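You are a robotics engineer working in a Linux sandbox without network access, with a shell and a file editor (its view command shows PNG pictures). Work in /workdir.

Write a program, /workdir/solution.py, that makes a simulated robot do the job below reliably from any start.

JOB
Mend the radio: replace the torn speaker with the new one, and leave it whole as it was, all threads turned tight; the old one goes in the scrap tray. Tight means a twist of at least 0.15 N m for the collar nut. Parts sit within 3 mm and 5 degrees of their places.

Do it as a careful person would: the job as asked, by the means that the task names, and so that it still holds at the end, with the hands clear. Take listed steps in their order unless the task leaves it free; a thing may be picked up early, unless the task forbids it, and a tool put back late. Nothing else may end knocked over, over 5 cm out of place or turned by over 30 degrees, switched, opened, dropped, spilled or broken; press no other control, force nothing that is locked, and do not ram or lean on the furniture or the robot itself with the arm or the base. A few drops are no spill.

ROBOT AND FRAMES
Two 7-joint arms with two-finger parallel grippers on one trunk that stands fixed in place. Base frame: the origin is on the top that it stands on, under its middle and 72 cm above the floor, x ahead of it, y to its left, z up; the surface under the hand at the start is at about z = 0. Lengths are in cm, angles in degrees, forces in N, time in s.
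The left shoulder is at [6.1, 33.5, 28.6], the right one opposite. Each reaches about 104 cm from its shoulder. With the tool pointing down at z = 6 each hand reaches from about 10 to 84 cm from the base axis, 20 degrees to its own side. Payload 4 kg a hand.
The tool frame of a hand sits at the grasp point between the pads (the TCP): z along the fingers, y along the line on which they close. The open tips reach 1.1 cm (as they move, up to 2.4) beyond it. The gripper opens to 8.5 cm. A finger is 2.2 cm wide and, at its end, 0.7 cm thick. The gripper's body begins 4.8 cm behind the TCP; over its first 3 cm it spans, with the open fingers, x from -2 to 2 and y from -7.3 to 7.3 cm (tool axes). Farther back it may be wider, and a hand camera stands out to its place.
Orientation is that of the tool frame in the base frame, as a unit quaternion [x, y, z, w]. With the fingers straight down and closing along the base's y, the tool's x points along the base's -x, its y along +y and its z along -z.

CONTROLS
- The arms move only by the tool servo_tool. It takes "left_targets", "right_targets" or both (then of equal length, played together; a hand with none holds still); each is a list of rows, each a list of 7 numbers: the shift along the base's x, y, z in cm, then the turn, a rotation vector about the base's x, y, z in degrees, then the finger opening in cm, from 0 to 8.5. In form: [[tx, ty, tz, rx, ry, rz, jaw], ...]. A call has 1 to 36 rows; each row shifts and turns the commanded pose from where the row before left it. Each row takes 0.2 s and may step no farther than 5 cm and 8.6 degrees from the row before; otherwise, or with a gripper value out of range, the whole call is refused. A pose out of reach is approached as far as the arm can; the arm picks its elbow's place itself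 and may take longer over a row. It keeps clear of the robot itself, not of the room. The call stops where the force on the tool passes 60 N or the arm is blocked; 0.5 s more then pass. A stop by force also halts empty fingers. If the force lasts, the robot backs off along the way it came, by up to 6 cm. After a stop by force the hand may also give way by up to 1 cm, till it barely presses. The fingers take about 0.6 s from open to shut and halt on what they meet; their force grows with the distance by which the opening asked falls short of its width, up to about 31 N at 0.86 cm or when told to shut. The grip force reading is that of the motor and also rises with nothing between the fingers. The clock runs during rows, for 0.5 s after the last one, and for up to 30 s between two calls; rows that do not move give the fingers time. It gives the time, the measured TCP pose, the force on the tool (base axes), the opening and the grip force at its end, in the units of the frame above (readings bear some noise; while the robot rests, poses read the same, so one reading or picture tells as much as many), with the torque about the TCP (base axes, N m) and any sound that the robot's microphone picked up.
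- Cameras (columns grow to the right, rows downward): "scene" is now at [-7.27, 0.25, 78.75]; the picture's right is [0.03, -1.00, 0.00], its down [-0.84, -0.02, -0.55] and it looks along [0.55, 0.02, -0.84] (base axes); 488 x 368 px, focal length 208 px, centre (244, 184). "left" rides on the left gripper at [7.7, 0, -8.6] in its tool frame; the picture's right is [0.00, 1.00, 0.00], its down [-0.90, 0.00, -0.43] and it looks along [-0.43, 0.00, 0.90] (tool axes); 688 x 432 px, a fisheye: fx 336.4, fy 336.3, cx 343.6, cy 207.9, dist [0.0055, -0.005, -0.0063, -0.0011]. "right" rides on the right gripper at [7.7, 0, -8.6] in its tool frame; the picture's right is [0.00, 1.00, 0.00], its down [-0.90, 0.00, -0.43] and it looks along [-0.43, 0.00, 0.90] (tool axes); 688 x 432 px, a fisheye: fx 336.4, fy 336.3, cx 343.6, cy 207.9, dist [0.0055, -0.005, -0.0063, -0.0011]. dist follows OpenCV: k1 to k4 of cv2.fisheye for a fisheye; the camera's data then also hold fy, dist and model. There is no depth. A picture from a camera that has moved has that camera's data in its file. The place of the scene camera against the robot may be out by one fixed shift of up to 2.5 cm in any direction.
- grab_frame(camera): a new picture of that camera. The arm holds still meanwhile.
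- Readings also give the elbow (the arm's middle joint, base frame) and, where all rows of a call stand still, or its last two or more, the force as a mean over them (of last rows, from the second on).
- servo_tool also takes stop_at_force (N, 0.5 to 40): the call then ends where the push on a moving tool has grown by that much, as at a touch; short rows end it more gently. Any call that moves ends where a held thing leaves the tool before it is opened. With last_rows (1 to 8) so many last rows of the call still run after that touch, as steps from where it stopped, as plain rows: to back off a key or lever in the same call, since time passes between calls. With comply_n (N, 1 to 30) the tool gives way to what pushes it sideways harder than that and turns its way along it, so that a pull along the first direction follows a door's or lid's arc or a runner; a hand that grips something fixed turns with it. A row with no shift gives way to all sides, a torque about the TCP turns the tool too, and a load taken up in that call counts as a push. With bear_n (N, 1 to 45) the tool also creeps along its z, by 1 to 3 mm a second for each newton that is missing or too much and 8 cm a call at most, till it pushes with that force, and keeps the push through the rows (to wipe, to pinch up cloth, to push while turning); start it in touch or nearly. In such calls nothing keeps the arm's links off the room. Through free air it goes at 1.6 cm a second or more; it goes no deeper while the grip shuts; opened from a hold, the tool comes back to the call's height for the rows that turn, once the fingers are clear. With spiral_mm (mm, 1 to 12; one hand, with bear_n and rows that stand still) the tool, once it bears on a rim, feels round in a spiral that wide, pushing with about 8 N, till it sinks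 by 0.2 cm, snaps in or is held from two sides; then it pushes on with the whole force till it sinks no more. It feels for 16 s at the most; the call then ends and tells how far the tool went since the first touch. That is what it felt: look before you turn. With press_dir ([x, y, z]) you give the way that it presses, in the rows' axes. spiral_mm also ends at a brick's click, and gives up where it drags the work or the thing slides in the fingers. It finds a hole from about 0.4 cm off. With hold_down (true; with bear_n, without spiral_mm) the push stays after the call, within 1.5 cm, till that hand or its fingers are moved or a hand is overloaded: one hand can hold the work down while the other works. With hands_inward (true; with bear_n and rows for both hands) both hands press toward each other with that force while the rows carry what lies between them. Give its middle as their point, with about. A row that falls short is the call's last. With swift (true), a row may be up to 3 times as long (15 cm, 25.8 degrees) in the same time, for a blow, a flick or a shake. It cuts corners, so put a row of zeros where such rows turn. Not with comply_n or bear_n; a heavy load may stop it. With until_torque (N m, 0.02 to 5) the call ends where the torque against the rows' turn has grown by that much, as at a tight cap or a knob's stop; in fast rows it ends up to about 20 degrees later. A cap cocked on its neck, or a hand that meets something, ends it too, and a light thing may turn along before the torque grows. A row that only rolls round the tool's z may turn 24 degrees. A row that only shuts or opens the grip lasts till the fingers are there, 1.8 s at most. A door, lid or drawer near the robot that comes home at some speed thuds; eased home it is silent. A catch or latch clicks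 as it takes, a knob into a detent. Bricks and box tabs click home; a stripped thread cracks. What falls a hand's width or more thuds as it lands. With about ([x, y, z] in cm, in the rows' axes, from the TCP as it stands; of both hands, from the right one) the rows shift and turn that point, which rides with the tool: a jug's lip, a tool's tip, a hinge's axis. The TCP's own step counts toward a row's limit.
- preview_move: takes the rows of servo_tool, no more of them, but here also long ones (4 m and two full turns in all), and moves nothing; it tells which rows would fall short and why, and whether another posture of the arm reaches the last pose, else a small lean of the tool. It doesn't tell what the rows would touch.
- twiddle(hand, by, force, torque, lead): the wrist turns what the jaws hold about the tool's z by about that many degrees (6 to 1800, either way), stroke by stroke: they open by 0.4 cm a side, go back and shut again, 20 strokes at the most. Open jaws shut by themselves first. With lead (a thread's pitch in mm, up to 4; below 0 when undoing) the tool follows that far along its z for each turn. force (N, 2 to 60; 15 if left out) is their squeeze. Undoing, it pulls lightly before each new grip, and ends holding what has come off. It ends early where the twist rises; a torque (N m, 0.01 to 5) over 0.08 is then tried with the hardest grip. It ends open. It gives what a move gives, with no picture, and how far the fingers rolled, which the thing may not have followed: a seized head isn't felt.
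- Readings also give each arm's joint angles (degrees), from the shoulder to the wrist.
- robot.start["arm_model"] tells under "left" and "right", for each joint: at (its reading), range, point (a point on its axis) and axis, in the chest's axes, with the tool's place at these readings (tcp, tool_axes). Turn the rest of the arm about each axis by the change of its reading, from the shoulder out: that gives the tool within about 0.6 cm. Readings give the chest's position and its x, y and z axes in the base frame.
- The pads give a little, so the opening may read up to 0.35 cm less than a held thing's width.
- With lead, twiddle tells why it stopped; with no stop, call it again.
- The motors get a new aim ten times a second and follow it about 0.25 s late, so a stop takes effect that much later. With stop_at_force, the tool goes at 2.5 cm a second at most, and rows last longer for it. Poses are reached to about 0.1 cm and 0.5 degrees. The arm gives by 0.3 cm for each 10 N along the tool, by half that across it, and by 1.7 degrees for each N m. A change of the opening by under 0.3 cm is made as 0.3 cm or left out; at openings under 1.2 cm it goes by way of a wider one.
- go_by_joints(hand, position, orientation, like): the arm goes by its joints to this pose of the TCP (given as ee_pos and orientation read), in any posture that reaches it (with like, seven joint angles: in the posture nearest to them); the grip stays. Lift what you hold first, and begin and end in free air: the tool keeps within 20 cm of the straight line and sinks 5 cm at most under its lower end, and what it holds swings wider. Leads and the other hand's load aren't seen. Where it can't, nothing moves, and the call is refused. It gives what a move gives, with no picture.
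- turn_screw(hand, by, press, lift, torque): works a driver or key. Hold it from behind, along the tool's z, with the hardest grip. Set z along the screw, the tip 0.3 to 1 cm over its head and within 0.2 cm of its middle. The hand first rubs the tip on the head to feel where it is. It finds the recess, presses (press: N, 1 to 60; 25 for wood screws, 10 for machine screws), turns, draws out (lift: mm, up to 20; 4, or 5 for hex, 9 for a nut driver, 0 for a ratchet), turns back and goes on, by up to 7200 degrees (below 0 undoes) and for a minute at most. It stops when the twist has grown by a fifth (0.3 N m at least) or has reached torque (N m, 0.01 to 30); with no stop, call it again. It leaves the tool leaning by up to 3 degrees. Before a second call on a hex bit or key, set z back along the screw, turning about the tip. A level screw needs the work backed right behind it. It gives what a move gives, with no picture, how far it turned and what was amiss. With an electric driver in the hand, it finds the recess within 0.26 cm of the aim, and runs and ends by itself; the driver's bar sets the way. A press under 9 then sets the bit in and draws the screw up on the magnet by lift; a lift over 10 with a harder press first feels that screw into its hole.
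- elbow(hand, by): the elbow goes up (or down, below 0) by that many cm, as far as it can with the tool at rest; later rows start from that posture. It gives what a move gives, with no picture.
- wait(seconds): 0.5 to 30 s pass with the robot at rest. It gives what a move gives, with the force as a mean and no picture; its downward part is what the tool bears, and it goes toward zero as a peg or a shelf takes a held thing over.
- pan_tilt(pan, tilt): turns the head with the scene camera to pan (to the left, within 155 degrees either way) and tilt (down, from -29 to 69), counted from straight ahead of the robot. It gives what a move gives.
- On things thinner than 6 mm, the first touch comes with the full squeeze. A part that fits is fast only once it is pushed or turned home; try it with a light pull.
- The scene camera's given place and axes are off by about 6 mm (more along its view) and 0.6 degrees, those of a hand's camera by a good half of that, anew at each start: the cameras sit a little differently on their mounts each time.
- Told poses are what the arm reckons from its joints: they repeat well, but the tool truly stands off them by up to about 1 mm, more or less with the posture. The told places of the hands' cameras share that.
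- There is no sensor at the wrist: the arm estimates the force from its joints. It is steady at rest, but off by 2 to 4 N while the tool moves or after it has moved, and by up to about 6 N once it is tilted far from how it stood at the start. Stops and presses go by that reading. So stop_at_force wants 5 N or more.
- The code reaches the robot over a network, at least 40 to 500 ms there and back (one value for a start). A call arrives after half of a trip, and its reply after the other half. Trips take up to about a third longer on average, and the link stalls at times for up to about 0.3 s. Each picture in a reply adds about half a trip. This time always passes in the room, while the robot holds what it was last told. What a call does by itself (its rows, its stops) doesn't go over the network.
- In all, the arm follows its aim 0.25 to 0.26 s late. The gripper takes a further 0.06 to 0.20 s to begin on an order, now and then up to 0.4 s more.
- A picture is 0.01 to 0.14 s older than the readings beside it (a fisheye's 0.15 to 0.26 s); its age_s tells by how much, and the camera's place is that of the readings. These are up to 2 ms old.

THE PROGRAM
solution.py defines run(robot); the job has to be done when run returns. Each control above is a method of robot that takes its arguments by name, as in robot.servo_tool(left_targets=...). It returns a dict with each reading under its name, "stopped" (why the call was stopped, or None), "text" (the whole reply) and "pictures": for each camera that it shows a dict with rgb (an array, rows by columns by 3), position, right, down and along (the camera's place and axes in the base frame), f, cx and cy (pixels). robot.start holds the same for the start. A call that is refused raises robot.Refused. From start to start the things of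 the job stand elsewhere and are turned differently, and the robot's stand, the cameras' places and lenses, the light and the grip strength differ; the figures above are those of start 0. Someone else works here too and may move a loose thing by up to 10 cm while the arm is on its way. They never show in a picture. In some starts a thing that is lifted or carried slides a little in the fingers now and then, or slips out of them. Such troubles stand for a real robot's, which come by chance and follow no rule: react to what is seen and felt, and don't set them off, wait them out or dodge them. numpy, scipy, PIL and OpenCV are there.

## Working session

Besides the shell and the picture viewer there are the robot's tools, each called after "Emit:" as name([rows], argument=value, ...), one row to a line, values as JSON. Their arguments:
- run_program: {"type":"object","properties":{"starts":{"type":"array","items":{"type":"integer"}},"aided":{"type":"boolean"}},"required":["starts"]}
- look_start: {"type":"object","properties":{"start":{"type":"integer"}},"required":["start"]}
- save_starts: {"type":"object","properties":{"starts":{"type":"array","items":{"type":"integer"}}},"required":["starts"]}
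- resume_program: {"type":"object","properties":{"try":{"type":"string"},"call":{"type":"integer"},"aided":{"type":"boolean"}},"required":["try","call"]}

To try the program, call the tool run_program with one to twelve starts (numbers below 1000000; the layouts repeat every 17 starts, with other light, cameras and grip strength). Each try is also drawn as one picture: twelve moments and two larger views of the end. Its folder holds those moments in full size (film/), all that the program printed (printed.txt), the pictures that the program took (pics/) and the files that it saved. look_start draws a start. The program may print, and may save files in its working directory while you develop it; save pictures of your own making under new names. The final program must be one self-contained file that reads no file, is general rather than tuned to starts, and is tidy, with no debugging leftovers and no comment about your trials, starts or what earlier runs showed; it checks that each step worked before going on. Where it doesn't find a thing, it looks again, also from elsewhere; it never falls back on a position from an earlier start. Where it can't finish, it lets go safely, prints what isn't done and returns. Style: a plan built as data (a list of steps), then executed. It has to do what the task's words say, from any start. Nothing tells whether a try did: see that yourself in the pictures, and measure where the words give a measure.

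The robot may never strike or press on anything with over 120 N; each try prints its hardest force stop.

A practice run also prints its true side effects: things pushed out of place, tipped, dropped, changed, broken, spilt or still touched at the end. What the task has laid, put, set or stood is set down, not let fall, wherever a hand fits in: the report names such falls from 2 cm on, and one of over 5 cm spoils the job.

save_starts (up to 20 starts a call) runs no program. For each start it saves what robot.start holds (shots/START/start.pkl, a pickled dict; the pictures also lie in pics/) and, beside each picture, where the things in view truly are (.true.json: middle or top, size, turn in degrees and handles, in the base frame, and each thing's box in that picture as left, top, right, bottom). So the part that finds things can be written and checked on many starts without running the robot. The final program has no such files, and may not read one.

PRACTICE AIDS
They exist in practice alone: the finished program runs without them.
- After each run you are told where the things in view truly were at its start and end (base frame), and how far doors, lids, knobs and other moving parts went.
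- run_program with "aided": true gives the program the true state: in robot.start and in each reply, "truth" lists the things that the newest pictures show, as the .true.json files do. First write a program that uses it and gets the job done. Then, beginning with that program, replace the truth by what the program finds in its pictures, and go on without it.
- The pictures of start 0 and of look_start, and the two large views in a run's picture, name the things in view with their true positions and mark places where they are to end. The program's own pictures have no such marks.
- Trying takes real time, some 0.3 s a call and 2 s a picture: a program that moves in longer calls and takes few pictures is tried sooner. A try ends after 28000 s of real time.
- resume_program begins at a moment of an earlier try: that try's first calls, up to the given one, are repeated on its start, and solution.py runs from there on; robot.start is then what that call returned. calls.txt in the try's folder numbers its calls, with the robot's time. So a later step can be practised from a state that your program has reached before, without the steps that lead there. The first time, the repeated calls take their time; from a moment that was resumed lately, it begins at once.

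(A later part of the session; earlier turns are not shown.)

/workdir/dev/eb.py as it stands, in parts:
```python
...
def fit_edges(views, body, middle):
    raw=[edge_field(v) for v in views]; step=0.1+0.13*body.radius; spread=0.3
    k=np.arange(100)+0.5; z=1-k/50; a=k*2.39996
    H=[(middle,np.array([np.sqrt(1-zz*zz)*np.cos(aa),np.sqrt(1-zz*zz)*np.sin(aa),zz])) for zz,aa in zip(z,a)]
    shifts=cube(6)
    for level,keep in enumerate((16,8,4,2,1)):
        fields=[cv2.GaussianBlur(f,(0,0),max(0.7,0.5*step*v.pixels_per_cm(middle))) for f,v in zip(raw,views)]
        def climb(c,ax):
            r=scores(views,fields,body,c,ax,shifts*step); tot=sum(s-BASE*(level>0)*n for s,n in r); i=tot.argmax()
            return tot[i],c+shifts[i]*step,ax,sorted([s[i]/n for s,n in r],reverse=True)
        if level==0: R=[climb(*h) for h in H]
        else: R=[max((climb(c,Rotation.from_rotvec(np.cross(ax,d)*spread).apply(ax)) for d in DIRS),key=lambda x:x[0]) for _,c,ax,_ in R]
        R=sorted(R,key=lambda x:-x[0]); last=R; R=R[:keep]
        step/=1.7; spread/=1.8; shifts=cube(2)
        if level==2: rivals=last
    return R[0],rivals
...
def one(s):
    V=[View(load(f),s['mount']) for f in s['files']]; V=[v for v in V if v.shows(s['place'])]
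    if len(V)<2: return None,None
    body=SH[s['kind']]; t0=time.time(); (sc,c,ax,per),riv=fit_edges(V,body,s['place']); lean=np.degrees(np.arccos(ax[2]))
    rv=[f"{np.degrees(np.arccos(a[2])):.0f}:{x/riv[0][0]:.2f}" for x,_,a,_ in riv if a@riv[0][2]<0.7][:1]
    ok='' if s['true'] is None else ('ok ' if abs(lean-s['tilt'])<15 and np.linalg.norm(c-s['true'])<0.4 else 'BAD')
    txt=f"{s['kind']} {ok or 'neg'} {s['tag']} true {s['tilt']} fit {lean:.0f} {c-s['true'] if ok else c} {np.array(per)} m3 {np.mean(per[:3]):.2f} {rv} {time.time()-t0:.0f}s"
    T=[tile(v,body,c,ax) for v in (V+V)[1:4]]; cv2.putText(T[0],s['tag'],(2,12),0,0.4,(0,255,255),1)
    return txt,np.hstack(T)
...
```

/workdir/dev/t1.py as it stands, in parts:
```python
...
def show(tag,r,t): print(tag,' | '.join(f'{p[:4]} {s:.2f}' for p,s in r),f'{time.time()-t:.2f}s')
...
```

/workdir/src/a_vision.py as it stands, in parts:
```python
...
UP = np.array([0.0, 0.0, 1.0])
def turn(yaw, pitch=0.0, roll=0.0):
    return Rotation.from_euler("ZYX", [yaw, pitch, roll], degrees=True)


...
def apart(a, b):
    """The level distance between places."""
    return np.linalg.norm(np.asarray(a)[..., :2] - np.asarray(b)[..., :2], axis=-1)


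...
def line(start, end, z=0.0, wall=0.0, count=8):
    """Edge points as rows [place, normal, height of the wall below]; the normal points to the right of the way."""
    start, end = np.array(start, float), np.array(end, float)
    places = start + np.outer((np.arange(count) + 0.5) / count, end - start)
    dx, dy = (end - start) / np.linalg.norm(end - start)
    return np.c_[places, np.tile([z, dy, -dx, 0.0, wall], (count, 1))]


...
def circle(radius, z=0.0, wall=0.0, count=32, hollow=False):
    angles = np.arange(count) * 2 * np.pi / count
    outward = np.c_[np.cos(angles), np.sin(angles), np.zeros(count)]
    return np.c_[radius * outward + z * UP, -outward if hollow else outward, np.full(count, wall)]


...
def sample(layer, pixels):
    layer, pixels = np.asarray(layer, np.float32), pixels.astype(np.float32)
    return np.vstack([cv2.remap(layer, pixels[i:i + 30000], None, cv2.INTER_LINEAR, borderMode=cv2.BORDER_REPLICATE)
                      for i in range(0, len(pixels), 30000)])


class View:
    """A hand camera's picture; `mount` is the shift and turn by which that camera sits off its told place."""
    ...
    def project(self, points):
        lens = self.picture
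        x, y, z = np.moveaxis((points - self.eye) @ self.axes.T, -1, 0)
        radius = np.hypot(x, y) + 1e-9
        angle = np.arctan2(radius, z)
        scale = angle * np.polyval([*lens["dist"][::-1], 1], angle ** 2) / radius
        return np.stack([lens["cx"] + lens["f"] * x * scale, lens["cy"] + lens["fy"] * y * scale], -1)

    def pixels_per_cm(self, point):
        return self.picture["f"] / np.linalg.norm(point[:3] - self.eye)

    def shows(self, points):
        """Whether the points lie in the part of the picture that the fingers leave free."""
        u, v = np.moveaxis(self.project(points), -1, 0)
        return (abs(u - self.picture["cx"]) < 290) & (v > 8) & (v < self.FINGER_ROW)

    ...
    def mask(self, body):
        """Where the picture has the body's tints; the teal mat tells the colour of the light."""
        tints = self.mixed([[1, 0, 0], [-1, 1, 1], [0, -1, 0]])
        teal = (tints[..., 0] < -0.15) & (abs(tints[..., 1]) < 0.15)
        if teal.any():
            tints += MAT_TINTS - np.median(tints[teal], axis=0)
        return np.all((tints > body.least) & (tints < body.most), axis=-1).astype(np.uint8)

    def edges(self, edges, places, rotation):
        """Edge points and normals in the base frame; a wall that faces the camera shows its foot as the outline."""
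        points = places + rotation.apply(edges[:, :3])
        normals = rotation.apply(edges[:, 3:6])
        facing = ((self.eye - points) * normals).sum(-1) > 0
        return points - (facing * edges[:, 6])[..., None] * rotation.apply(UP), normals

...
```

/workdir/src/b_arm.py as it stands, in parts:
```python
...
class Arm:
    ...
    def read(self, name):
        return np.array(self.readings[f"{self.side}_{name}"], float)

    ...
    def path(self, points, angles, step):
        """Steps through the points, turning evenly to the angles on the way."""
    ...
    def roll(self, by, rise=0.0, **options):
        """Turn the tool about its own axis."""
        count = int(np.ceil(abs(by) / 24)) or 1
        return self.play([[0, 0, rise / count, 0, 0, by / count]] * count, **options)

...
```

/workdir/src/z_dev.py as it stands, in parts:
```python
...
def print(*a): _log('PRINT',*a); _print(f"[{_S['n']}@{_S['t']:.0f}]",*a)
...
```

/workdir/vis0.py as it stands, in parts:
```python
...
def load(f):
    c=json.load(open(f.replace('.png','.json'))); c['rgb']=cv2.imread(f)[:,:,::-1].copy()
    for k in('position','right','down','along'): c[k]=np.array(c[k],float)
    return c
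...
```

View /workdir/m1.png

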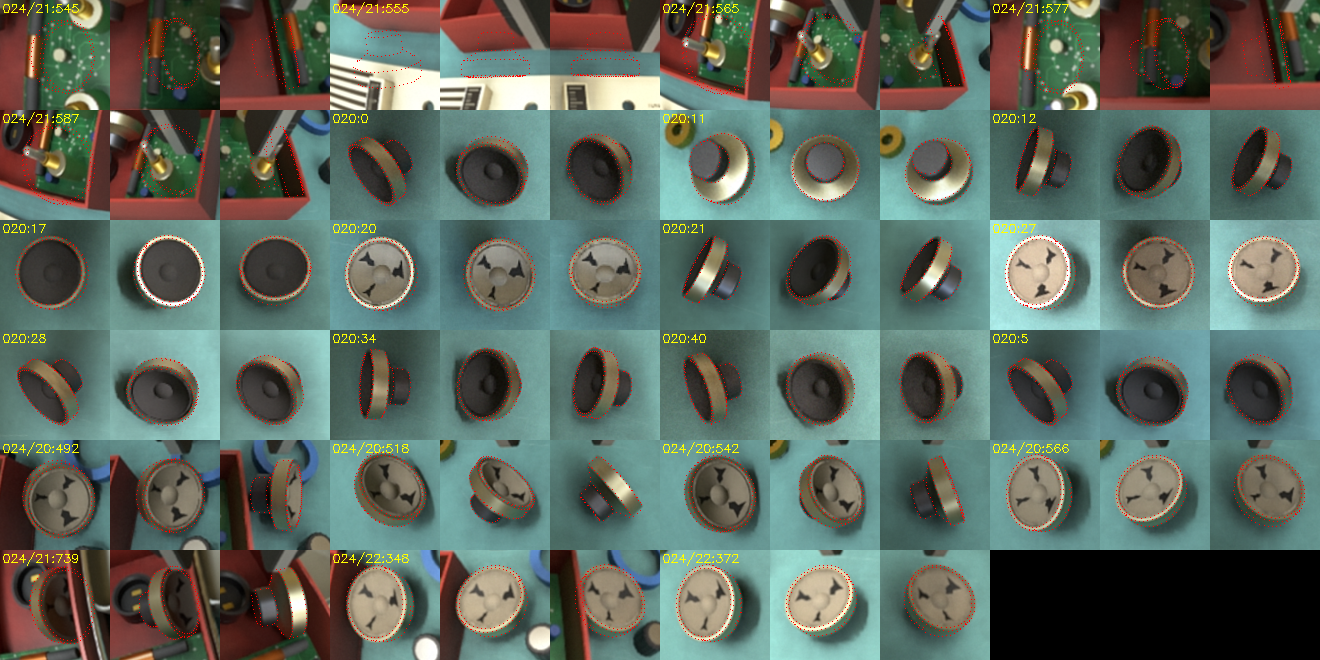

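```bash
cd /workdir && OMP_NUM_THREADS=1 python3 dev/eb.py "s['kind'] in ('nut','ring')" | cut -c1-120
```

```text
nut BAD 020:24 true 0 fit 154 [ 0.18 -0.2   0.1 ] [0.64 0.53 0.52] m3 0.56 ['8:0.91'] 2s
nut ok  020:14 true 0 fit 7 [ 0.01  0.08 -0.03] [0.75 0.75 0.65 0.57] m3 0.72 ['165:0.62'] 3s
nut ok  020:15 true 180 fit 176 [-0.11  0.09  0.03] [0.73 0.7  0.67 0.66] m3 0.70 ['4:0.84'] 3s
nut ok  020:19 true 47 fit 50 [0.06 0.13 0.03] [0.78 0.77 0.75 0.3 ] m3 0.76 ['147:0.69'] 3s
nut ok  020:25 true 180 fit 179 [ 0.12  0.03 -0.07] [0.71 0.71 0.69 0.68] m3 0.70 [] 3s
nut ok  020:3 true 180 fit 174 [0.13 0.29 0.1 ] [0.69 0.67 0.62 0.57] m3 0.66 [] 3s
nut ok  020:31 true 9 fit 13 [-0.05  0.05 -0.07] [0.77 0.76 0.52 0.48] m3 0.68 ['169:0.47'] 3s
nut ok  020:32 true 180 fit 179 [-0.17  0.09 -0.13] [0.75 0.71 0.7  0.53] m3 0.72 ['7:0.91'] 3s
nut ok  020:38 true 11 fit 10 [-0.07  0.06 -0.01] [0.79 0.74 0.72] m3 0.75 ['169:0.70'] 2s
nut ok  020:39 true 180 fit 179 [-0.06 -0.02  0.14] [0.75 0.73 0.64 0.63] m3 0.71 ['8:0.85'] 3s
nut ok  020:43 true 180 fit 177 [ 0.08 -0.05  0.21] [0.62 0.62 0.39 0.35] m3 0.54 ['16:0.92'] 3s
nut ok  020:44 true 180 fit 178 [-0.01  0.02  0.04] [0.73 0.73 0.72 0.65] m3 0.73 [] 3s
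nut ok  020:8 true 0 fit 3 [ 0.1   0.11 -0.01] [0.8  0.74 0.71 0.64] m3 0.75 ['172:0.68'] 3s
nut ok  020:9 true 0 fit 4 [0.07 0.07 0.07] [0.86 0.83 0.82 0.81] m3 0.84 ['172:0.84'] 3s
nut ok  024/20:383 true 0.0 fit 3 [-0.    0.06  0.04] [0.81 0.8  0.8  0.22 0.08] m3 0.80 ['133:0.68'] 4s
nut ok  024/20:407 true 0.0 fit 2 [ 0.04  0.08 -0.05] [0.86 0.82 0.81 0.8  0.73] m3 0.83 ['172:0.82'] 4s
nut ok  024/20:715 true 0.0 fit 3 [ 0.05  0.12 -0.07] [0.83 0.81 0.8  0.8  0.73] m3 0.81 ['172:0.88'] 4s
nut ok  024/21:327 true 0.0 fit 3 [-0.04  0.06  0.02] [0.77 0.74 0.68 0.66 0.64] m3 0.73 ['178:0.65'] 3s
nut ok  024/21:351 true 0.0 fit 5 [ 0.03  0.07 -0.02] [0.83 0.82 0.82 0.8  0.8 ] m3 0.82 ['173:0.85'] 3s
nut ok  024/22:125 true 0.0 fit 3 [-0.04  0.02 -0.01] [0.82 0.81 0.81 0.77 0.74] m3 0.82 ['172:0.85'] 3s
nut ok  024/22:151 true 0.0 fit 1 [ 0.06 -0.   -0.06] [0.82 0.82 0.81 0.78 0.75] m3 0.81 ['176:0.83'] 4s
nut ok  024/22:241 true 0.0 fit 1 [-0.09 -0.09  0.08] [0.82 0.81 0.8  0.18 0.1 ] m3 0.81 ['144:0.83'] 3s
nut ok  024/22:265 true 0.0 fit 2 [ 0.   -0.11 -0.03] [0.83 0.81 0.8  0.8  0.72] m3 0.82 ['174:0.82'] 3s
nut ok  024/22:584 true 0.0 fit 3 [-0.04 -0.04  0.04] [0.81 0.81 0.79 0.18 0.01] m3 0.80 ['133:0.75'] 3s
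nut ok  024/22:609 true 0.0 fit 3 [ 0.   -0.07 -0.05] [0.84 0.83 0.82 0.8  0.73] m3 0.83 ['172:0.83'] 3s
nut ok  024/23:292 true 0.0 fit 3 [-0.08 -0.14 -0.1 ] [0.84 0.83 0.81 0.76 0.73] m3 0.82 ['171:0.90'] 4s
nut ok  024/23:381 true 180.0 fit 178 [-0.02 -0.1  -0.04] [0.7  0.68 0.65 0.64 0.51] m3 0.68 ['3:0.76'] 3s
nut ok  024/23:406 true 180.0 fit 172 [-0.01 -0.07  0.04] [0.7  0.69 0.68 0.67 0.59] m3 0.69 ['8:0.85'] 4s
ring BAD 020:1 true 0 fit 174 [0.04 0.22 0.41] [0.54 0.51 0.48 0.48] m3 0.51 [] 4s
ring BAD 020:22 true 0 fit 178 [ 0.11 -0.    0.27] [0.55 0.52 0.51 0.51] m3 0.53 [] 3s
ring BAD 020:41 true 0 fit 174 [-0.02 -0.02  0.44] [0.56 0.51 0.47 0.42] m3 0.51 [] 3s
ring BAD 020:6 true 0 fit 164 [ 0.14 -0.05  0.18] [0.55 0.55 0.54 0.52] m3 0.55 [] 3s
ring ok  020:35 true 0 fit 4 [-0.02 -0.04 -0.05] [0.79 0.77 0.73 0.69] m3 0.76 ['172:0.73'] 3s
ring ok  024/21:444 true 90.0 fit 90 [-0.01  0.05  0.12] [0.68 0.66 0.64 0.63 0.61] m3 0.66 ['90:0.70'] 4s
ring ok  024/21:468 true 90.0 fit 89 [0.02 0.11 0.06] [0.77 0.74 0.69 0.64 0.62] m3 0.73 ['89:0.59'] 4s
ring ok  024/21:494 true 0.0 fit 0 [0.08 0.05 0.06] [0.78 0.78 0.76 0.74 0.74] m3 0.77 ['175:0.63'] 4s
ring ok  024/23:495 true 0.0 fit 1 [-0.12 -0.1   0.08] [0.77 0.76 0.71 0.6  0.36] m3 0.75 ['164:0.70'] 4s
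ring ok  024/23:519 true 0.0 fit 2 [-0.1  -0.04 -0.03] [0.77 0.75 0.75 0.74 0.7 ] m3 0.75 ['172:0.59'] 4s
```

View /workdir/m1.png

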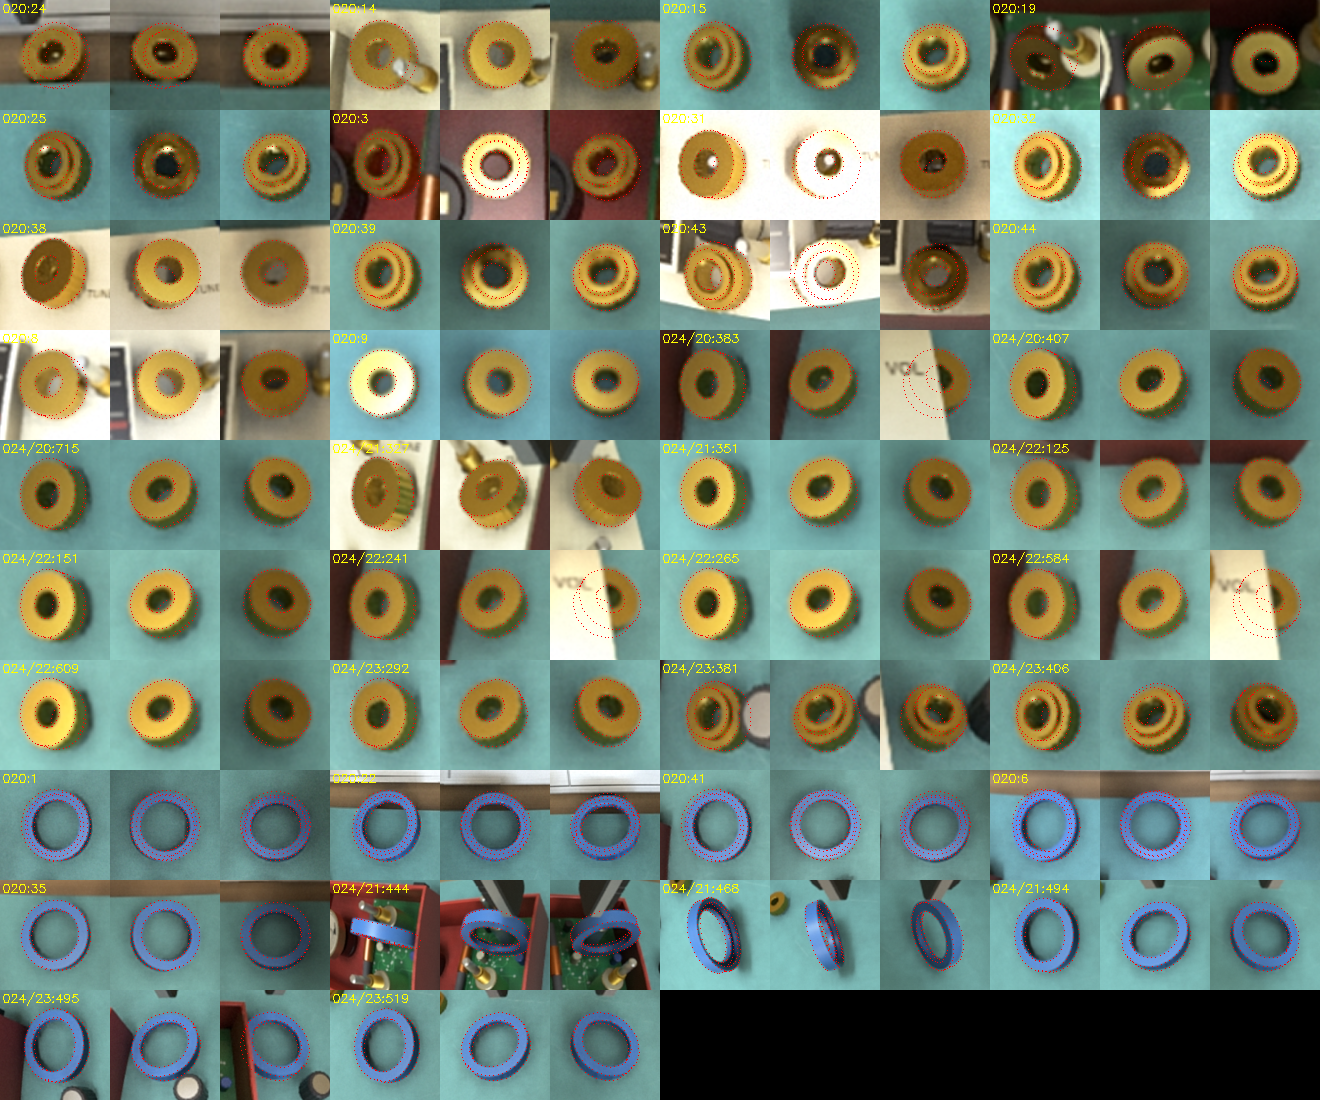

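```bash
cd /workdir && python3 - <<'E'
s=open('dev/eb.py').read()
s=s.replace("enumerate((16,8,4,2,1))","enumerate((8,8,4,2,1))").replace("        step/=1.7;","        if level==0: R+=[(a,b,-c,d) for a,b,c,d in R]\n        step/=1.7;")
s=s.replace("""{np.array(per)} m3 {np.mean(per[:3]):.2f} {rv} {time.time()-t0:.0f}s""","""m3 {np.mean(per[:3]):.2f} all {np.mean(per):.2f} {rv}""")
open('dev/eb.py','w').write(s)
E
OMP_NUM_THREADS=1 python3 dev/eb.py "s['kind'] in ('knob',) or s['tag'] in ('020:1','020:22','020:41','020:6')" > /tmp/o.txt; grep -v neg /tmp/o.txt | cut -c1-100; grep neg /tmp/o.txt | sort -t m -k2 | awk '{print}' | sed 's/true None//' | awk '{for(i=1;i<=NF;i++) if($i=="m3") print $(i+1),$0}' | sort -r | head -8
```

```text
knob BAD 020:2 true 90 fit 9 [-1.11 -1.84  1.18] m3 0.40 all 0.37 ['23:0.21']
knob BAD 020:45 true 90 fit 56 [-1.96  1.06 -0.34] m3 0.47 all 0.47 ['53:0.94']
knob BAD 024/20:189 true 90.0 fit 57 [-0.03  0.18 -0.01] m3 0.51 all 0.43 ['80:0.92']
knob BAD 024/21:54 true 0.0 fit 1 [1.81 0.37 0.09] m3 0.84 all 0.83 ['179:0.61']
knob ok  020:10 true 90 fit 87 [ 0.11  0.04 -0.12] m3 0.73 all 0.68 ['96:0.96']
knob ok  020:13 true 0 fit 1 [-0.1   0.07 -0.09] m3 0.81 all 0.80 ['176:0.55']
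knob ok  020:16 true 90 fit 90 [-0.09 -0.02 -0.15] m3 0.72 all 0.71 ['89:0.97']
knob ok  020:18 true 180 fit 176 [ 0.08  0.01 -0.02] m3 0.67 all 0.60 ['3:0.69']
knob ok  020:23 true 90 fit 86 [ 0.11 -0.16 -0.09] m3 0.64 all 0.64 ['94:0.75']
knob ok  020:26 true 90 fit 89 [ 0.11 -0.08 -0.23] m3 0.68 all 0.68 ['88:0.82']
knob ok  020:30 true 180 fit 176 [-0.06  0.03 -0.12] m3 0.48 all 0.48 ['3:0.29']
knob ok  020:33 true 0 fit 6 [-0.17  0.07 -0.1 ] m3 0.81 all 0.80 []
knob ok  020:37 true 90 fit 89 [-0.08 -0.02 -0.18] m3 0.68 all 0.68 ['83:0.92']
knob ok  020:4 true 90 fit 91 [ 0.09  0.28 -0.01] m3 0.67 all 0.66 ['89:0.88']
knob ok  020:42 true 90 fit 90 [0.03 0.02 0.09] m3 0.71 all 0.71 ['88:0.86']
knob ok  023/20:147 true 0 fit 1 [0.05 0.1  0.  ] m3 0.78 all 0.78 ['172:0.58']
knob ok  023/20:282 true 0 fit 1 [-0.12  0.02 -0.02] m3 0.86 all 0.86 ['177:0.61']
knob ok  023/21:65 true 0 fit 1 [-0.08  0.1   0.13] m3 0.76 all 0.76 ['172:0.50']
knob ok  023/22:74 true 90 fit 91 [-0.02 -0.01 -0.06] m3 0.79 all 0.76 ['90:0.92']
knob ok  023/22:96 true 90 fit 92 [ 0.    0.05 -0.17] m3 0.81 all 0.81 ['89:0.93']
knob ok  024/20:104 true 0.0 fit 1 [-0.03  0.08 -0.03] m3 0.85 all 0.85 ['179:0.61']
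knob ok  024/20:213 true 90.0 fit 89 [-0.02  0.13 -0.1 ] m3 0.77 all 0.74 ['89:0.83']
knob ok  024/20:237 true 0.0 fit 1 [ 0.02  0.04 -0.01] m3 0.85 all 0.85 ['177:0.59']
knob ok  024/20:54 true 90.0 fit 94 [-0.03  0.09 -0.04] m3 0.65 all 0.61 ['91:0.90']
knob ok  024/20:80 true 90.0 fit 92 [0.05 0.06 0.06] m3 0.79 all 0.75 ['91:0.95']
knob ok  024/20:879 true 90.0 fit 92 [-0.04  0.06  0.01] m3 0.72 all 0.66 ['91:1.00']
knob ok  024/20:904 true 90.0 fit 92 [-0.02  0.04  0.01] m3 0.77 all 0.73 ['91:0.96']
knob ok  024/20:929 true 0.0 fit 1 [0.06 0.09 0.08] m3 0.85 all 0.84 ['179:0.60']
knob ok  024/21:106 true 180.0 fit 179 [-0.03  0.12 -0.06] m3 0.75 all 0.73 ['3:0.80']
knob ok  024/21:130 true 180.0 fit 179 [-0.09  0.01 -0.11] m3 0.79 all 0.73 ['1:0.77']
knob ok  024/21:154 true 90.0 fit 89 [-0.01  0.04  0.01] m3 0.79 all 0.77 ['89:0.83']
knob ok  024/21:180 true 0.0 fit 1 [-0.01  0.01  0.01] m3 0.84 all 0.83 []
knob ok  024/22:710 true 180.0 fit 180 [-0.06 -0.07 -0.05] m3 0.83 all 0.79 ['3:0.75']
knob ok  024/22:736 true 180.0 fit 179 [-0.09 -0.02 -0.04] m3 0.81 all 0.76 ['3:0.75']
knob ok  024/22:768 true 180.0 fit 179 [-0.09 -0.02 -0.05] m3 0.81 all 0.76 ['3:0.75']
knob ok  024/22:793 true 90.0 fit 88 [-0.06 -0.01 -0.1 ] m3 0.79 all 0.75 ['89:0.83']
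knob ok  024/22:819 true 0.0 fit 0 [ 0.   -0.08  0.06] m3 0.85 all 0.85 ['179:0.61']
knob ok  024/22:877 true 0.0 fit 2 [-0.03 -0.01  0.1 ] m3 0.80 all 0.76 ['179:0.58']
knob ok  024/22:901 true 0.0 fit 1 [-0.05 -0.05  0.07] m3 0.85 all 0.84 ['179:0.61']
knob ok  024/23:103 true 180.0 fit 179 [-0.1  -0.08 -0.07] m3 0.79 all 0.76 ['3:0.76']
knob ok  024/23:129 true 180.0 fit 179 [-0.15 -0.07 -0.11] m3 0.80 all 0.76 ['1:0.74']
knob ok  024/23:155 true 90.0 fit 89 [-0.07 -0.03 -0.1 ] m3 0.79 all 0.74 ['89:0.81']
knob ok  024/23:179 true 0.0 fit 0 [-0.12 -0.11 -0.05] m3 0.83 all 0.82 ['177:0.59']
knob ok  024/23:57 true 180.0 fit 179 [-0.08 -0.09 -0.13] m3 0.77 all 0.73 ['3:0.73']
knob ok  024/23:81 true 180.0 fit 179 [-0.09 -0.1  -0.05] m3 0.80 all 0.76 ['1:0.77']
ring ok  020:1 true 0 fit 5 [0.04 0.2  0.07] m3 0.76 all 0.74 ['171:0.73']
ring ok  020:22 true 0 fit 1 [ 0.06 -0.    0.07] m3 0.76 all 0.76 ['162:0.76']
ring ok  020:41 true 0 fit 1 [-0.02 -0.02  0.06] m3 0.76 all 0.72 ['169:0.68']
ring ok  020:6 true 0 fit 1 [ 0.14 -0.02  0.1 ] m3 0.77 all 0.76 ['156:0.77']
0.79 knob neg 023/20:65  fit 1 [39.41 11.38  8.66] m3 0.79 all 0.78 ['177:0.54']
0.58 knob neg 023/20:73  fit 100 [ 53.59 -10.83   3.19] m3 0.58 all 0.49 ['82:0.91']
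0.52 knob neg 024/20:177  fit 69 [55.7  -0.72  2.08] m3 0.52 all 0.49 ['115:0.81']
0.51 knob neg 024/20:157  fit 70 [55.77  9.36  2.02] m3 0.51 all 0.51 ['113:0.93']
0.50 knob neg 024/20:167  fit 124 [56.2   9.69  1.23] m3 0.50 all 0.48 ['70:0.84']
0.49 knob neg 023/21:227  fit 85 [44.81 16.05  6.98] m3 0.49 all 0.49 ['97:0.76']
0.48 knob neg 023/20:178  fit 97 [ 21.98 -21.95   0.48] m3 0.48 all 0.45 ['84:0.41']
0.47 knob neg 023/20:232  fit 98 [ 21.8  -20.54   2.07] m3 0.47 all 0.40 ['94:0.81']
```

View /workdir/m1.png

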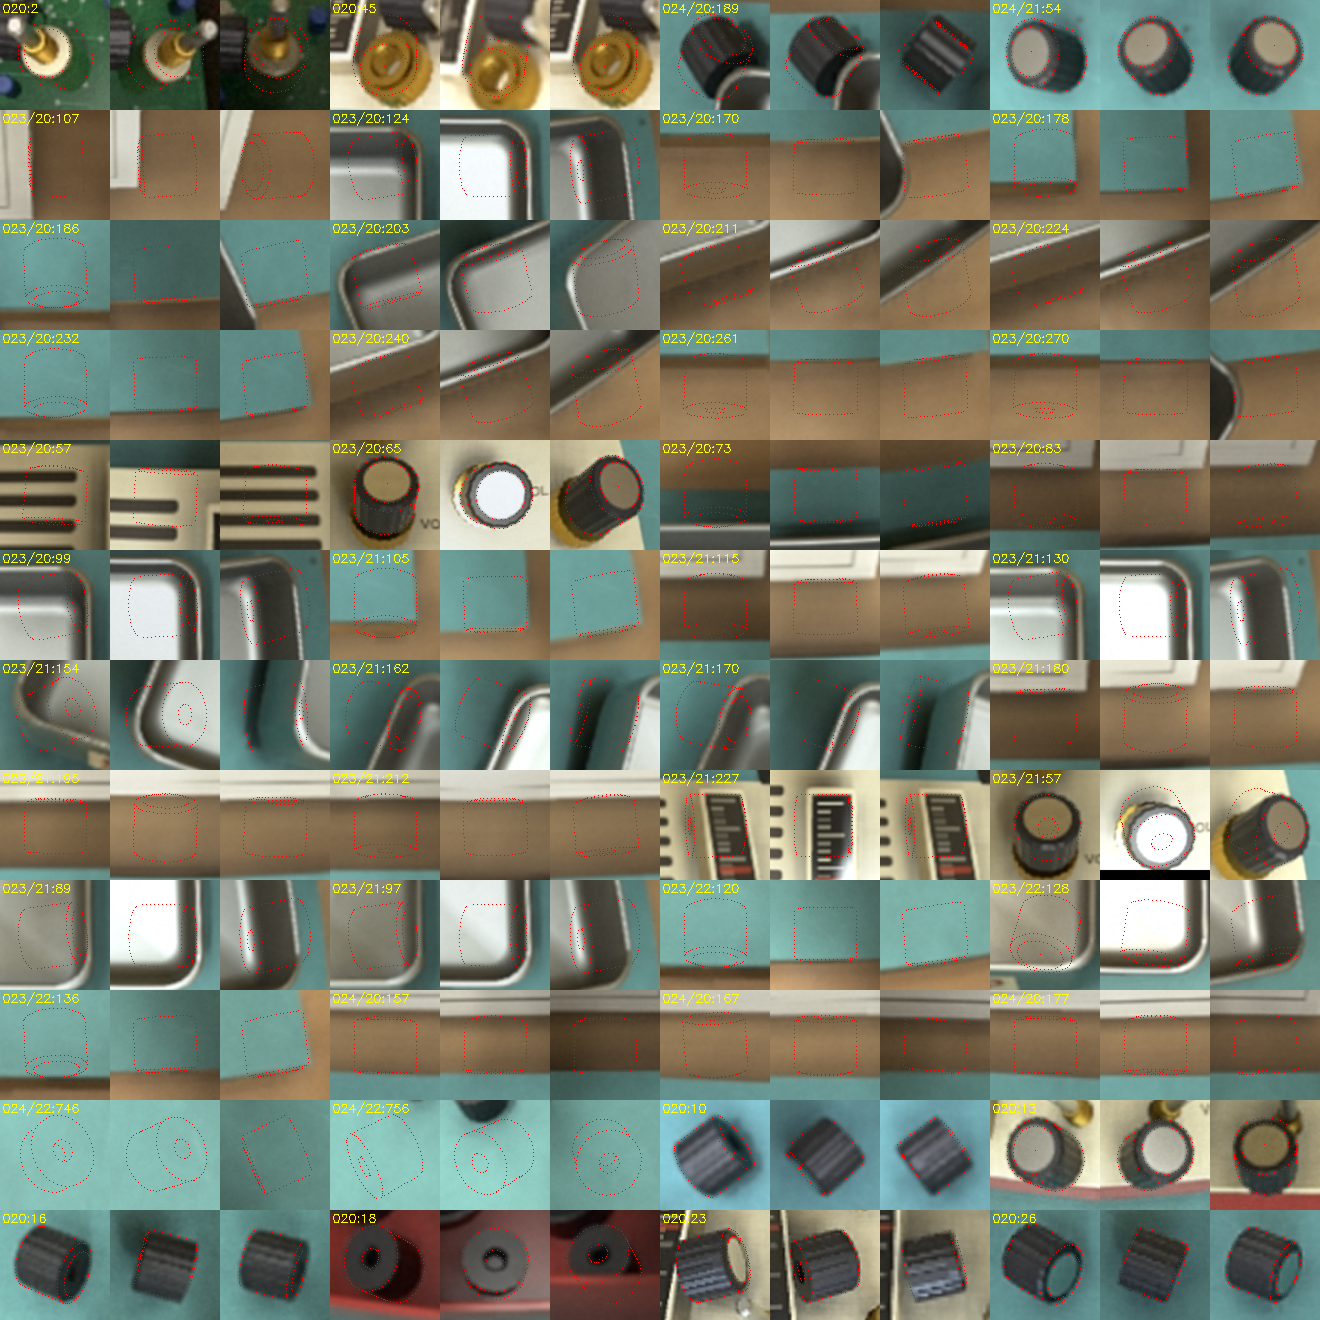

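```bash
cd /workdir && cat > dev/body.py <<'E'
class Body:
    """A round part however it lies: its section as corners (radius, depth below the top), and the bounds of its tints.

    Tints are the logs of red over green, of green over blue, and of green over the mat's green.
    Within `cap` of the axis, the top face has another tint. Points are counted from the middle of the part.
    """

    def __init__(self, section, least, most, cap=0.0):
        self.least, self.most, self.cap = least, most, cap
        self.radius, self.height = np.max(section, axis=0)
        corners = np.array(section) * [1, -1] + [0, self.height / 2]
        self.sides = list(zip(corners, np.roll(corners, -1, axis=0)))
        self.waist = UP * corners[corners[:, 0] == self.radius, 1].mean()
        self.points = np.vstack([circle(*corner, count=24)[:, :3] for start, end in self.sides
                                 for corner in np.linspace(start, end, 2 + int(apart(start, end) / 0.7))[1:]])
        solid = cv2.fillPoly(np.zeros((999, 999), np.uint8), [np.int32(100 * corners + 499)], 1)
        self.solid = cv2.erode(solid, np.ones((5, 5)))

    @lru_cache(None)
    def features(self, angle):
        """What shows from that angle off the axis, as rows [point, direction of its edge or 0, has the tint or not]."""
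        eye, rows = turn(0, angle).apply(UP), []
        for start, end in self.sides:
            middle, (outward, upward) = (start + end) / 2, end - start
            if start[0] > 0:
                ring = circle(*start, count=int(50 * start[0] / self.radius))
                rows.append(np.c_[ring[:, :3], np.cross(UP, ring[:, 3:6]), ring[:, 6]])
            if middle[0] > 0 and apart(start, end) > 0.35:
                tint = -1 if middle[0] < self.cap and middle[1] == self.height / 2 else 1
                rows.append(circle(*middle, wall=tint, count=12) * [1, 1, 1, 0, 0, 0, 1])
            for side in (-1, 1) if abs(outward * eye[Z]) < abs(upward * eye[X]) else ():
                plane = np.array([turn(side * np.degrees(np.arccos(outward * eye[Z] / (upward * eye[X])))).apply([1, 0, 0]), UP])
                limb = line(start, end, count=int(8 * apart(start, end) / self.radius))
                rows.append(np.c_[limb[:, :2] @ plane, limb[:, [4, 3]] * [-1, 1] @ plane, limb[:, 6]])
        rows = np.vstack(rows)
        rays = rows[:, None, :3] + np.arange(0.1, 2 * self.radius, 0.1)[:, None] * eye
        cells = np.clip(np.int32(100 * np.stack([rays[..., Z], apart(rays, (0, 0))]) + 499), 0, 998)
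        return rows[~self.solid[tuple(cells)].any(1) & (abs(rows[:, 3:6] @ eye) < 0.9)]


MAT_TINTS = (-0.28, 0.02, 0.0)
KNOB_BODY = Body([(0, 0), (0.83, 0), (1.14, 0.1), (1.14, 1.9), (0.35, 1.9), (0.35, 1), (0, 1)],
                 (-0.15, -0.2, -9), (0.2, 0.25, -0.25), cap=0.8)
NUT_BODY = Body([(0.58, 0), (1.28, 0), (1.28, 0.8), (0.95, 0.8), (0.95, 1.2), (0.58, 1.2)],
                (-0.5, 0.4, -9), (0.45, 9, 9))
RING_BODY = Body([(2.15, 0), (2.9, 0), (2.9, 1), (2.55, 1), (2.55, 0.5), (2.15, 0.5)], (-9, -9, -9), (0, -0.2, 9))
SPEAKER_BODY = Body([(0, 0), (2.27, 0), (2.5, 0), (2.5, 1), (1.3, 1.7), (1.3, 2.9), (0, 2.9)],
                    (-0.16, -0.2, -9), (0.28, 0.45, 9))


def cube(across, up):
    return np.mgrid[-across:across + 1, -across:across + 1, -up:up + 1].reshape(3, -1).T


def evidence(view, body):
    """For each pixel: the doubled direction of an edge there, long if the edge is clear, and the body's tint or not."""
    dx, dy = (cv2.Sobel(view.colours, cv2.CV_32F, order, 1 - order, scale=1 / 8) for order in (1, 0))
    strength = (dx * dx + dy * dy).mean(2) + 0.03 ** 2
    return np.dstack([(dy * dy - dx * dx).mean(2) / strength, -2 * (dx * dy).mean(2) / strength, view.mask(body)])


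def agreement(view, layers, body, middle, axis, shifts):
    """How well each of the body's features shows in a view's evidence, for each shift; and which of them are edges."""
    ray = (view.eye - middle) / np.linalg.norm(view.eye - middle)
    side = np.cross(axis, ray) / np.linalg.norm(np.cross(axis, ray))
    frame = np.array([np.cross(side, axis), side, axis])
    rows = body.features(2 * round(np.degrees(np.arccos(axis @ ray)) / 2))
    points, is_edge = middle + rows[:, :3] @ frame, rows[:, 6] == 0
    pixels = view.project(points)
    doubled = 2 * np.arctan2(*(view.project(points + 0.01 * rows[:, 3:6] @ frame) - pixels).T[::-1])
    weights = np.float32([np.cos(doubled) * is_edge, np.sin(doubled) * is_edge, rows[:, 6]])
    seen = sample(layers, pixels + (view.project(middle + shifts) - view.project(middle))[:, None])
    return np.einsum("spc,cp->sp", seen, weights), rows[:, 6]


def fit_body(views, body, place):
    """The middle and the axis of the body near a place, and the share of its edges that the best three views show."""
    evidences = [evidence(view, body) for view in views]
    count = np.arange(100)
    axes = Rotation.from_euler("ZY", np.c_[2.4 * count, np.arccos(0.99 - count / 50)]).apply(UP)
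    guesses, shifts, step, spread = [(place, axis) for axis in axes], cube(8, 4), 0.1 + 0.13 * body.radius, 0.3

    def best_near(middle, axes):
        results = []
        for axis in axes:
            found = [agreement(view, layers, body, middle, axis, step * shifts) for view, layers in zip(views, blurred)]
            scores = sum(seen @ np.where(tints, TW, 1.0) - chance * (tints == 0).sum() - TW*0.5 * tints.sum() for seen, tints in found)
            shares = sorted(seen[scores.argmax(), tints == 0].mean() for seen, tints in found)
            results.append((scores.max(), middle + step * shifts[scores.argmax()], axis, shares[::-1]))
        return max(results, key=lambda result: result[0])

    for level, keep in enumerate((8, 8, 4, 2, 1)):
        blurred = [cv2.GaussianBlur(layers, (0, 0), max(0.7, 0.5 * step * view.pixels_per_cm(place)))
                   for view, layers in zip(views, evidences)]
        chance = 0.3 if level else C0
        nudges = Rotation.from_rotvec(spread * np.vstack([np.zeros(3), np.eye(3), -np.eye(3)])[:7 if level else 1])
        results = sorted((best_near(middle, nudges.apply(axis)) for middle, axis in guesses), key=lambda r: -r[0])
        if level==2: riv=results
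        guesses = [(middle, sign * axis) for _, middle, axis, _ in results[:keep] for sign in ((1,) if level else (1, -1))]
        shifts, step, spread = cube(2, 2), step / 1.7, spread / 1.8
    return results[0],riv
E
cat > dev/eb.py <<'E'
import sys,time,pickle,os; sys.path.insert(0,'/workdir/dev')
from ds import *
from functools import lru_cache
exec(open('/workdir/src/a_vision.py').read())
TW=float(os.environ.get('TW',1)); C0=float(os.environ.get('C0',0.1))
exec(open('/workdir/dev/body.py').read())
np.set_printoptions(precision=2,suppress=True,linewidth=200)
SH=dict(knob=KNOB_BODY,nut=NUT_BODY,ring=RING_BODY,speaker=SPEAKER_BODY)
def one(s):
    V=[View(load(f),s['mount']) for f in s['files']]; V=[v for v in V if v.shows(s['place'])]
    if len(V)<3: return None
    body=SH[s['kind']]; t0=time.time(); (sc,c,ax,per),riv=fit_body(V,body,s['place']); lean=np.degrees(np.arccos(ax[2]))
    rv=[x/riv[0][0] for x,_,a,_ in riv if a@riv[0][2]<0.7][:1]
    ok='' if s['true'] is None else ('ok ' if abs(lean-s['tilt'])<12 and np.linalg.norm(c-s['true'])<0.4 else 'BAD')
    return dict(kind=s['kind'],ok=ok or 'neg',m3=np.mean(per[:3]),rv=(rv or [0])[0],t=time.time()-t0,lean=lean,txt=f"{s['kind']} {ok or 'neg'} {s['tag']} true {s['tilt']} fit {lean:.0f} {c-s['true'] if ok else c} m3 {np.mean(per[:3]):.2f} rival {(rv or [0])[0]:.2f}")
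if __name__=='__main__':
    from multiprocessing import Pool
    S=[s for s in pickle.load(open('/workdir/dev/samples.pkl','rb')) if eval(sys.argv[1])]
    with Pool(2) as p: R=[r for r in p.map(one,S) if r]
    for k in SH:
        G=[r for r in R if r['kind']==k and r['ok']=='ok ']; N=sorted([r for r in R if r['kind']==k and r['ok']=='neg'],key=lambda r:-r['m3'])
        print(k,len(G),'ok; lowest',np.sort([r['m3'] for r in G])[:6],'rivals',np.sort([r['rv'] for r in G])[-6:],'time',np.mean([r['t'] for r in G]).round(1))
        for r in [r for r in R if r['kind']==k and r['ok']=='BAD']+N[:4]: print('  ',r['txt'])
E
time OMP_NUM_THREADS=1 python3 dev/eb.py True
```

```text
knob 40 ok; lowest [0.46 0.53 0.6  0.63 0.65 0.66] rivals [0.86 0.87 0.88 0.92 0.99 1.  ] time 5.6
   knob BAD 024/20:54 true 90.0 fit 129 [ 0.2   0.37 -0.69] m3 0.55 rival 0.84
   knob BAD 024/21:54 true 0.0 fit 1 [1.81 0.37 0.09] m3 0.84 rival 0.57
   knob neg 023/20:65 true None fit 1 [39.42 11.37  8.66] m3 0.79 rival 0.52
   knob neg 023/21:57 true None fit 2 [39.41 11.35  8.72] m3 0.75 rival 0.63
   knob neg 023/20:73 true None fit 100 [ 53.75 -10.73   2.34] m3 0.54 rival 0.55
   knob neg 024/20:177 true None fit 71 [55.85 -0.4   1.78] m3 0.51 rival 0.99
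nut 26 ok; lowest [0.54 0.66 0.68 0.68 0.69 0.7 ] rivals [0.88 0.88 0.89 0.91 0.93 0.94] time 6.5
   nut BAD 020:9 true 0 fit 13 [ 0.18 -0.01  0.15] m3 0.85 rival 0.85
   nut BAD 020:24 true 0 fit 153 [ 0.15 -0.19  0.19] m3 0.56 rival 0.88
ring 10 ok; lowest [0.67 0.73 0.74 0.74 0.75 0.75] rivals [0.83 0.84 0.86 0.89 0.89 0.92] time 7.7
speaker 18 ok; lowest [0.64 0.67 0.68 0.72 0.74 0.74] rivals [0.48 0.56 0.6  0.64 0.75 0.78] time 6.2
   speaker BAD 024/21:545 true 74.0 fit 153 [-2.65  2.25 -1.9 ] m3 0.33 rival 0.50
   speaker neg 024/21:663 true None fit 77 [32.62 16.9   1.27] m3 0.46 rival 0.49
   speaker neg 024/21:555 true None fit 77 [32.35 18.12  2.45] m3 0.46 rival 0.71
   speaker neg 024/21:565 true None fit 56 [39.78 10.49  6.61] m3 0.44 rival -1.50
   speaker neg 024/21:771 true None fit 76 [32.33 18.11  2.55] m3 0.43 rival 0.87
real	8m2.983s
user	15m29.213s
sys	0m12.537s
```

```bash
cd /workdir && cat > dev/t10.py <<'E'
import sys; sys.path.insert(0,'/workdir/dev')
src=open('/workdir/dev/eb.py').read().split("if __name__")[0].replace("open('/workdir/dev/body.py').read()","open('/workdir/dev/body.py').read().replace('        if level==2','        _show(level,results)\\n        if level==2')")
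exec(src)
def _show(level,R):
    if level<3: print('L',level,' | '.join(f"{r[0]:.0f} {r[1]-s['true']} {np.degrees(np.arccos(r[2][2])):.0f}" for r in R[:(14 if level==0 else 6)]))
for s in pickle.load(open('/workdir/dev/samples.pkl','rb')):
    if s['tag'] in sys.argv[1:]: print(s['place'],s['true']); print(one(s)['txt'])
E
python3 dev/t10.py 024/21:545 024/20:54 020:9
```

```text
[28.98 -0.4   1.14] [29.3 -0.5  1.8]
L 0 288 [0.21 0.1  0.4 ] 172 | 280 [0.21 0.1  0.14] 162 | 277 [0.21 0.1  0.4 ] 166 | 269 [0.21 0.1  0.14] 153 | 265 [0.21 0.1  0.4 ] 158 | 255 [0.21 0.1  0.14] 156 | 252 [0.21 0.1  0.14] 24 | 250 [-0.05  0.1   0.4 ] 142 | 250 [0.21 0.1  0.14] 148 | 246 [0.21 0.1  0.14] 14 | 243 [ 0.21  0.1  -0.13] 18 | 242 [ 0.21 -0.17 -0.13] 30 | 240 [-0.05  0.1   0.14] 27 | 235 [-0.05  0.1   0.4 ] 8
L 1 227 [0.05 0.1  0.09] 7 | 226 [0.21 0.1  0.14] 18 | 226 [ 0.21 -0.06  0.09] 15 | 223 [0.21 0.1  0.14] 15 | 217 [ 0.21 -0.06  0.14] 20 | 204 [0.05 0.1  0.14] 15
L 2 243 [0.05 0.1  0.18] 7 | 242 [0.21 0.1  0.04] 14 | 242 [ 0.21 -0.06  0.09] 15 | 239 [0.21 0.1  0.14] 17 | 238 [ 0.21 -0.06  0.14] 16 | 231 [0.05 0.1  0.14] 11
nut BAD 020:9 true 0 fit 13 [ 0.18 -0.01  0.15] m3 0.85 rival 0.85
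[36.03 13.6   2.13] [35.5 13.6  2.4]
L 0 190 [ 0.28  0.5  -0.77] 119 | 173 [ 0.28  0.25 -0.52] 125 | 172 [ 0.28  0.25 -0.77] 139 | 168 [ 0.28  0.   -0.52] 99 | 164 [ 0.03  0.25 -0.27] 156 | 162 [ 0.28  0.25 -0.52] 162 | 159 [ 0.28  0.25 -0.52] 79 | 147 [ 0.28  0.5  -0.77] 103 | 146 [ 0.28  0.5  -0.77] 94 | 144 [ 0.28  0.25 -0.52] 148 | 143 [ 0.28  0.25 -0.77] 146 | 141 [ 0.28  0.   -0.77] 114 | 141 [ 0.28  0.   -0.52] 172 | 137 [ 0.28  0.25 -0.77] 153
L 1 108 [ 0.28  0.35 -0.77] 129 | 100 [ 0.28  0.39 -0.77] 129 | 91 [ 0.28  0.1  -0.81] 110 | 90 [ 0.28  0.   -0.66] 108 | 89 [ 0.14  0.1  -0.37] 170 | 88 [ 0.18  0.25 -0.42] 156
L 2 130 [ 0.2   0.35 -0.68] 129 | 124 [ 0.2   0.39 -0.77] 129 | 110 [ 0.22  0.19 -0.54] 170 | 109 [ 0.2   0.09 -0.66] 108 | 104 [ 0.18  0.33 -0.42] 151 | 104 [ 0.2   0.02 -0.72] 110
knob BAD 024/20:54 true 90.0 fit 129 [ 0.2   0.37 -0.69] m3 0.55 rival 0.84
[42.1  17.41  2.5 ] [45.  18.8  3.9]
L 0 105 [-2.9   2.   -1.82] 172 | 97 [-2.05  1.16 -0.98] 52 | 96 [-2.48  2.   -1.4 ] 142 | 95 [-2.9  2.  -1.4] 162 | 92 [-2.48  2.   -1.82] 153 | 86 [-2.05  1.16 -2.67] 40 | 84 [-1.63  1.58 -2.25] 30 | 83 [-2.9   2.   -0.55] 148 | 82 [ 0.5  -0.12 -0.55] 8 | 80 [-2.48  1.16 -2.67] 22 | 80 [-2.9   2.   -1.82] 146 | 80 [-3.33  2.   -0.55] 156 | 76 [-2.9   1.16 -3.1 ] 34 | 76 [ 0.5  -0.12 -0.12] 14
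L 1 10 [-2.65  2.25 -1.9 ] 157 | -0 [-2.98  1.75 -1.32] 157 | -3 [-2.48  2.   -1.4 ] 141 | -5 [-2.9   1.75 -1.32] 165 | -5 [-2.55  1.16 -2.42] 31 | -8 [-2.9   2.5  -1.05] 148
L 2 29 [-2.65  2.25 -1.9 ] 153 | 14 [-2.55  1.3  -2.28] 26 | 13 [-2.75  2.5  -1.34] 148 | 10 [-2.42  1.33 -2.46] 29 | 9 [-2.48  2.15 -1.55] 140 | 2 [-2.9   1.75 -1.62] 167
speaker BAD 024/21:545 true 74.0 fit 153 [-2.65  2.25 -1.9 ] m3 0.33 rival 0.50
```

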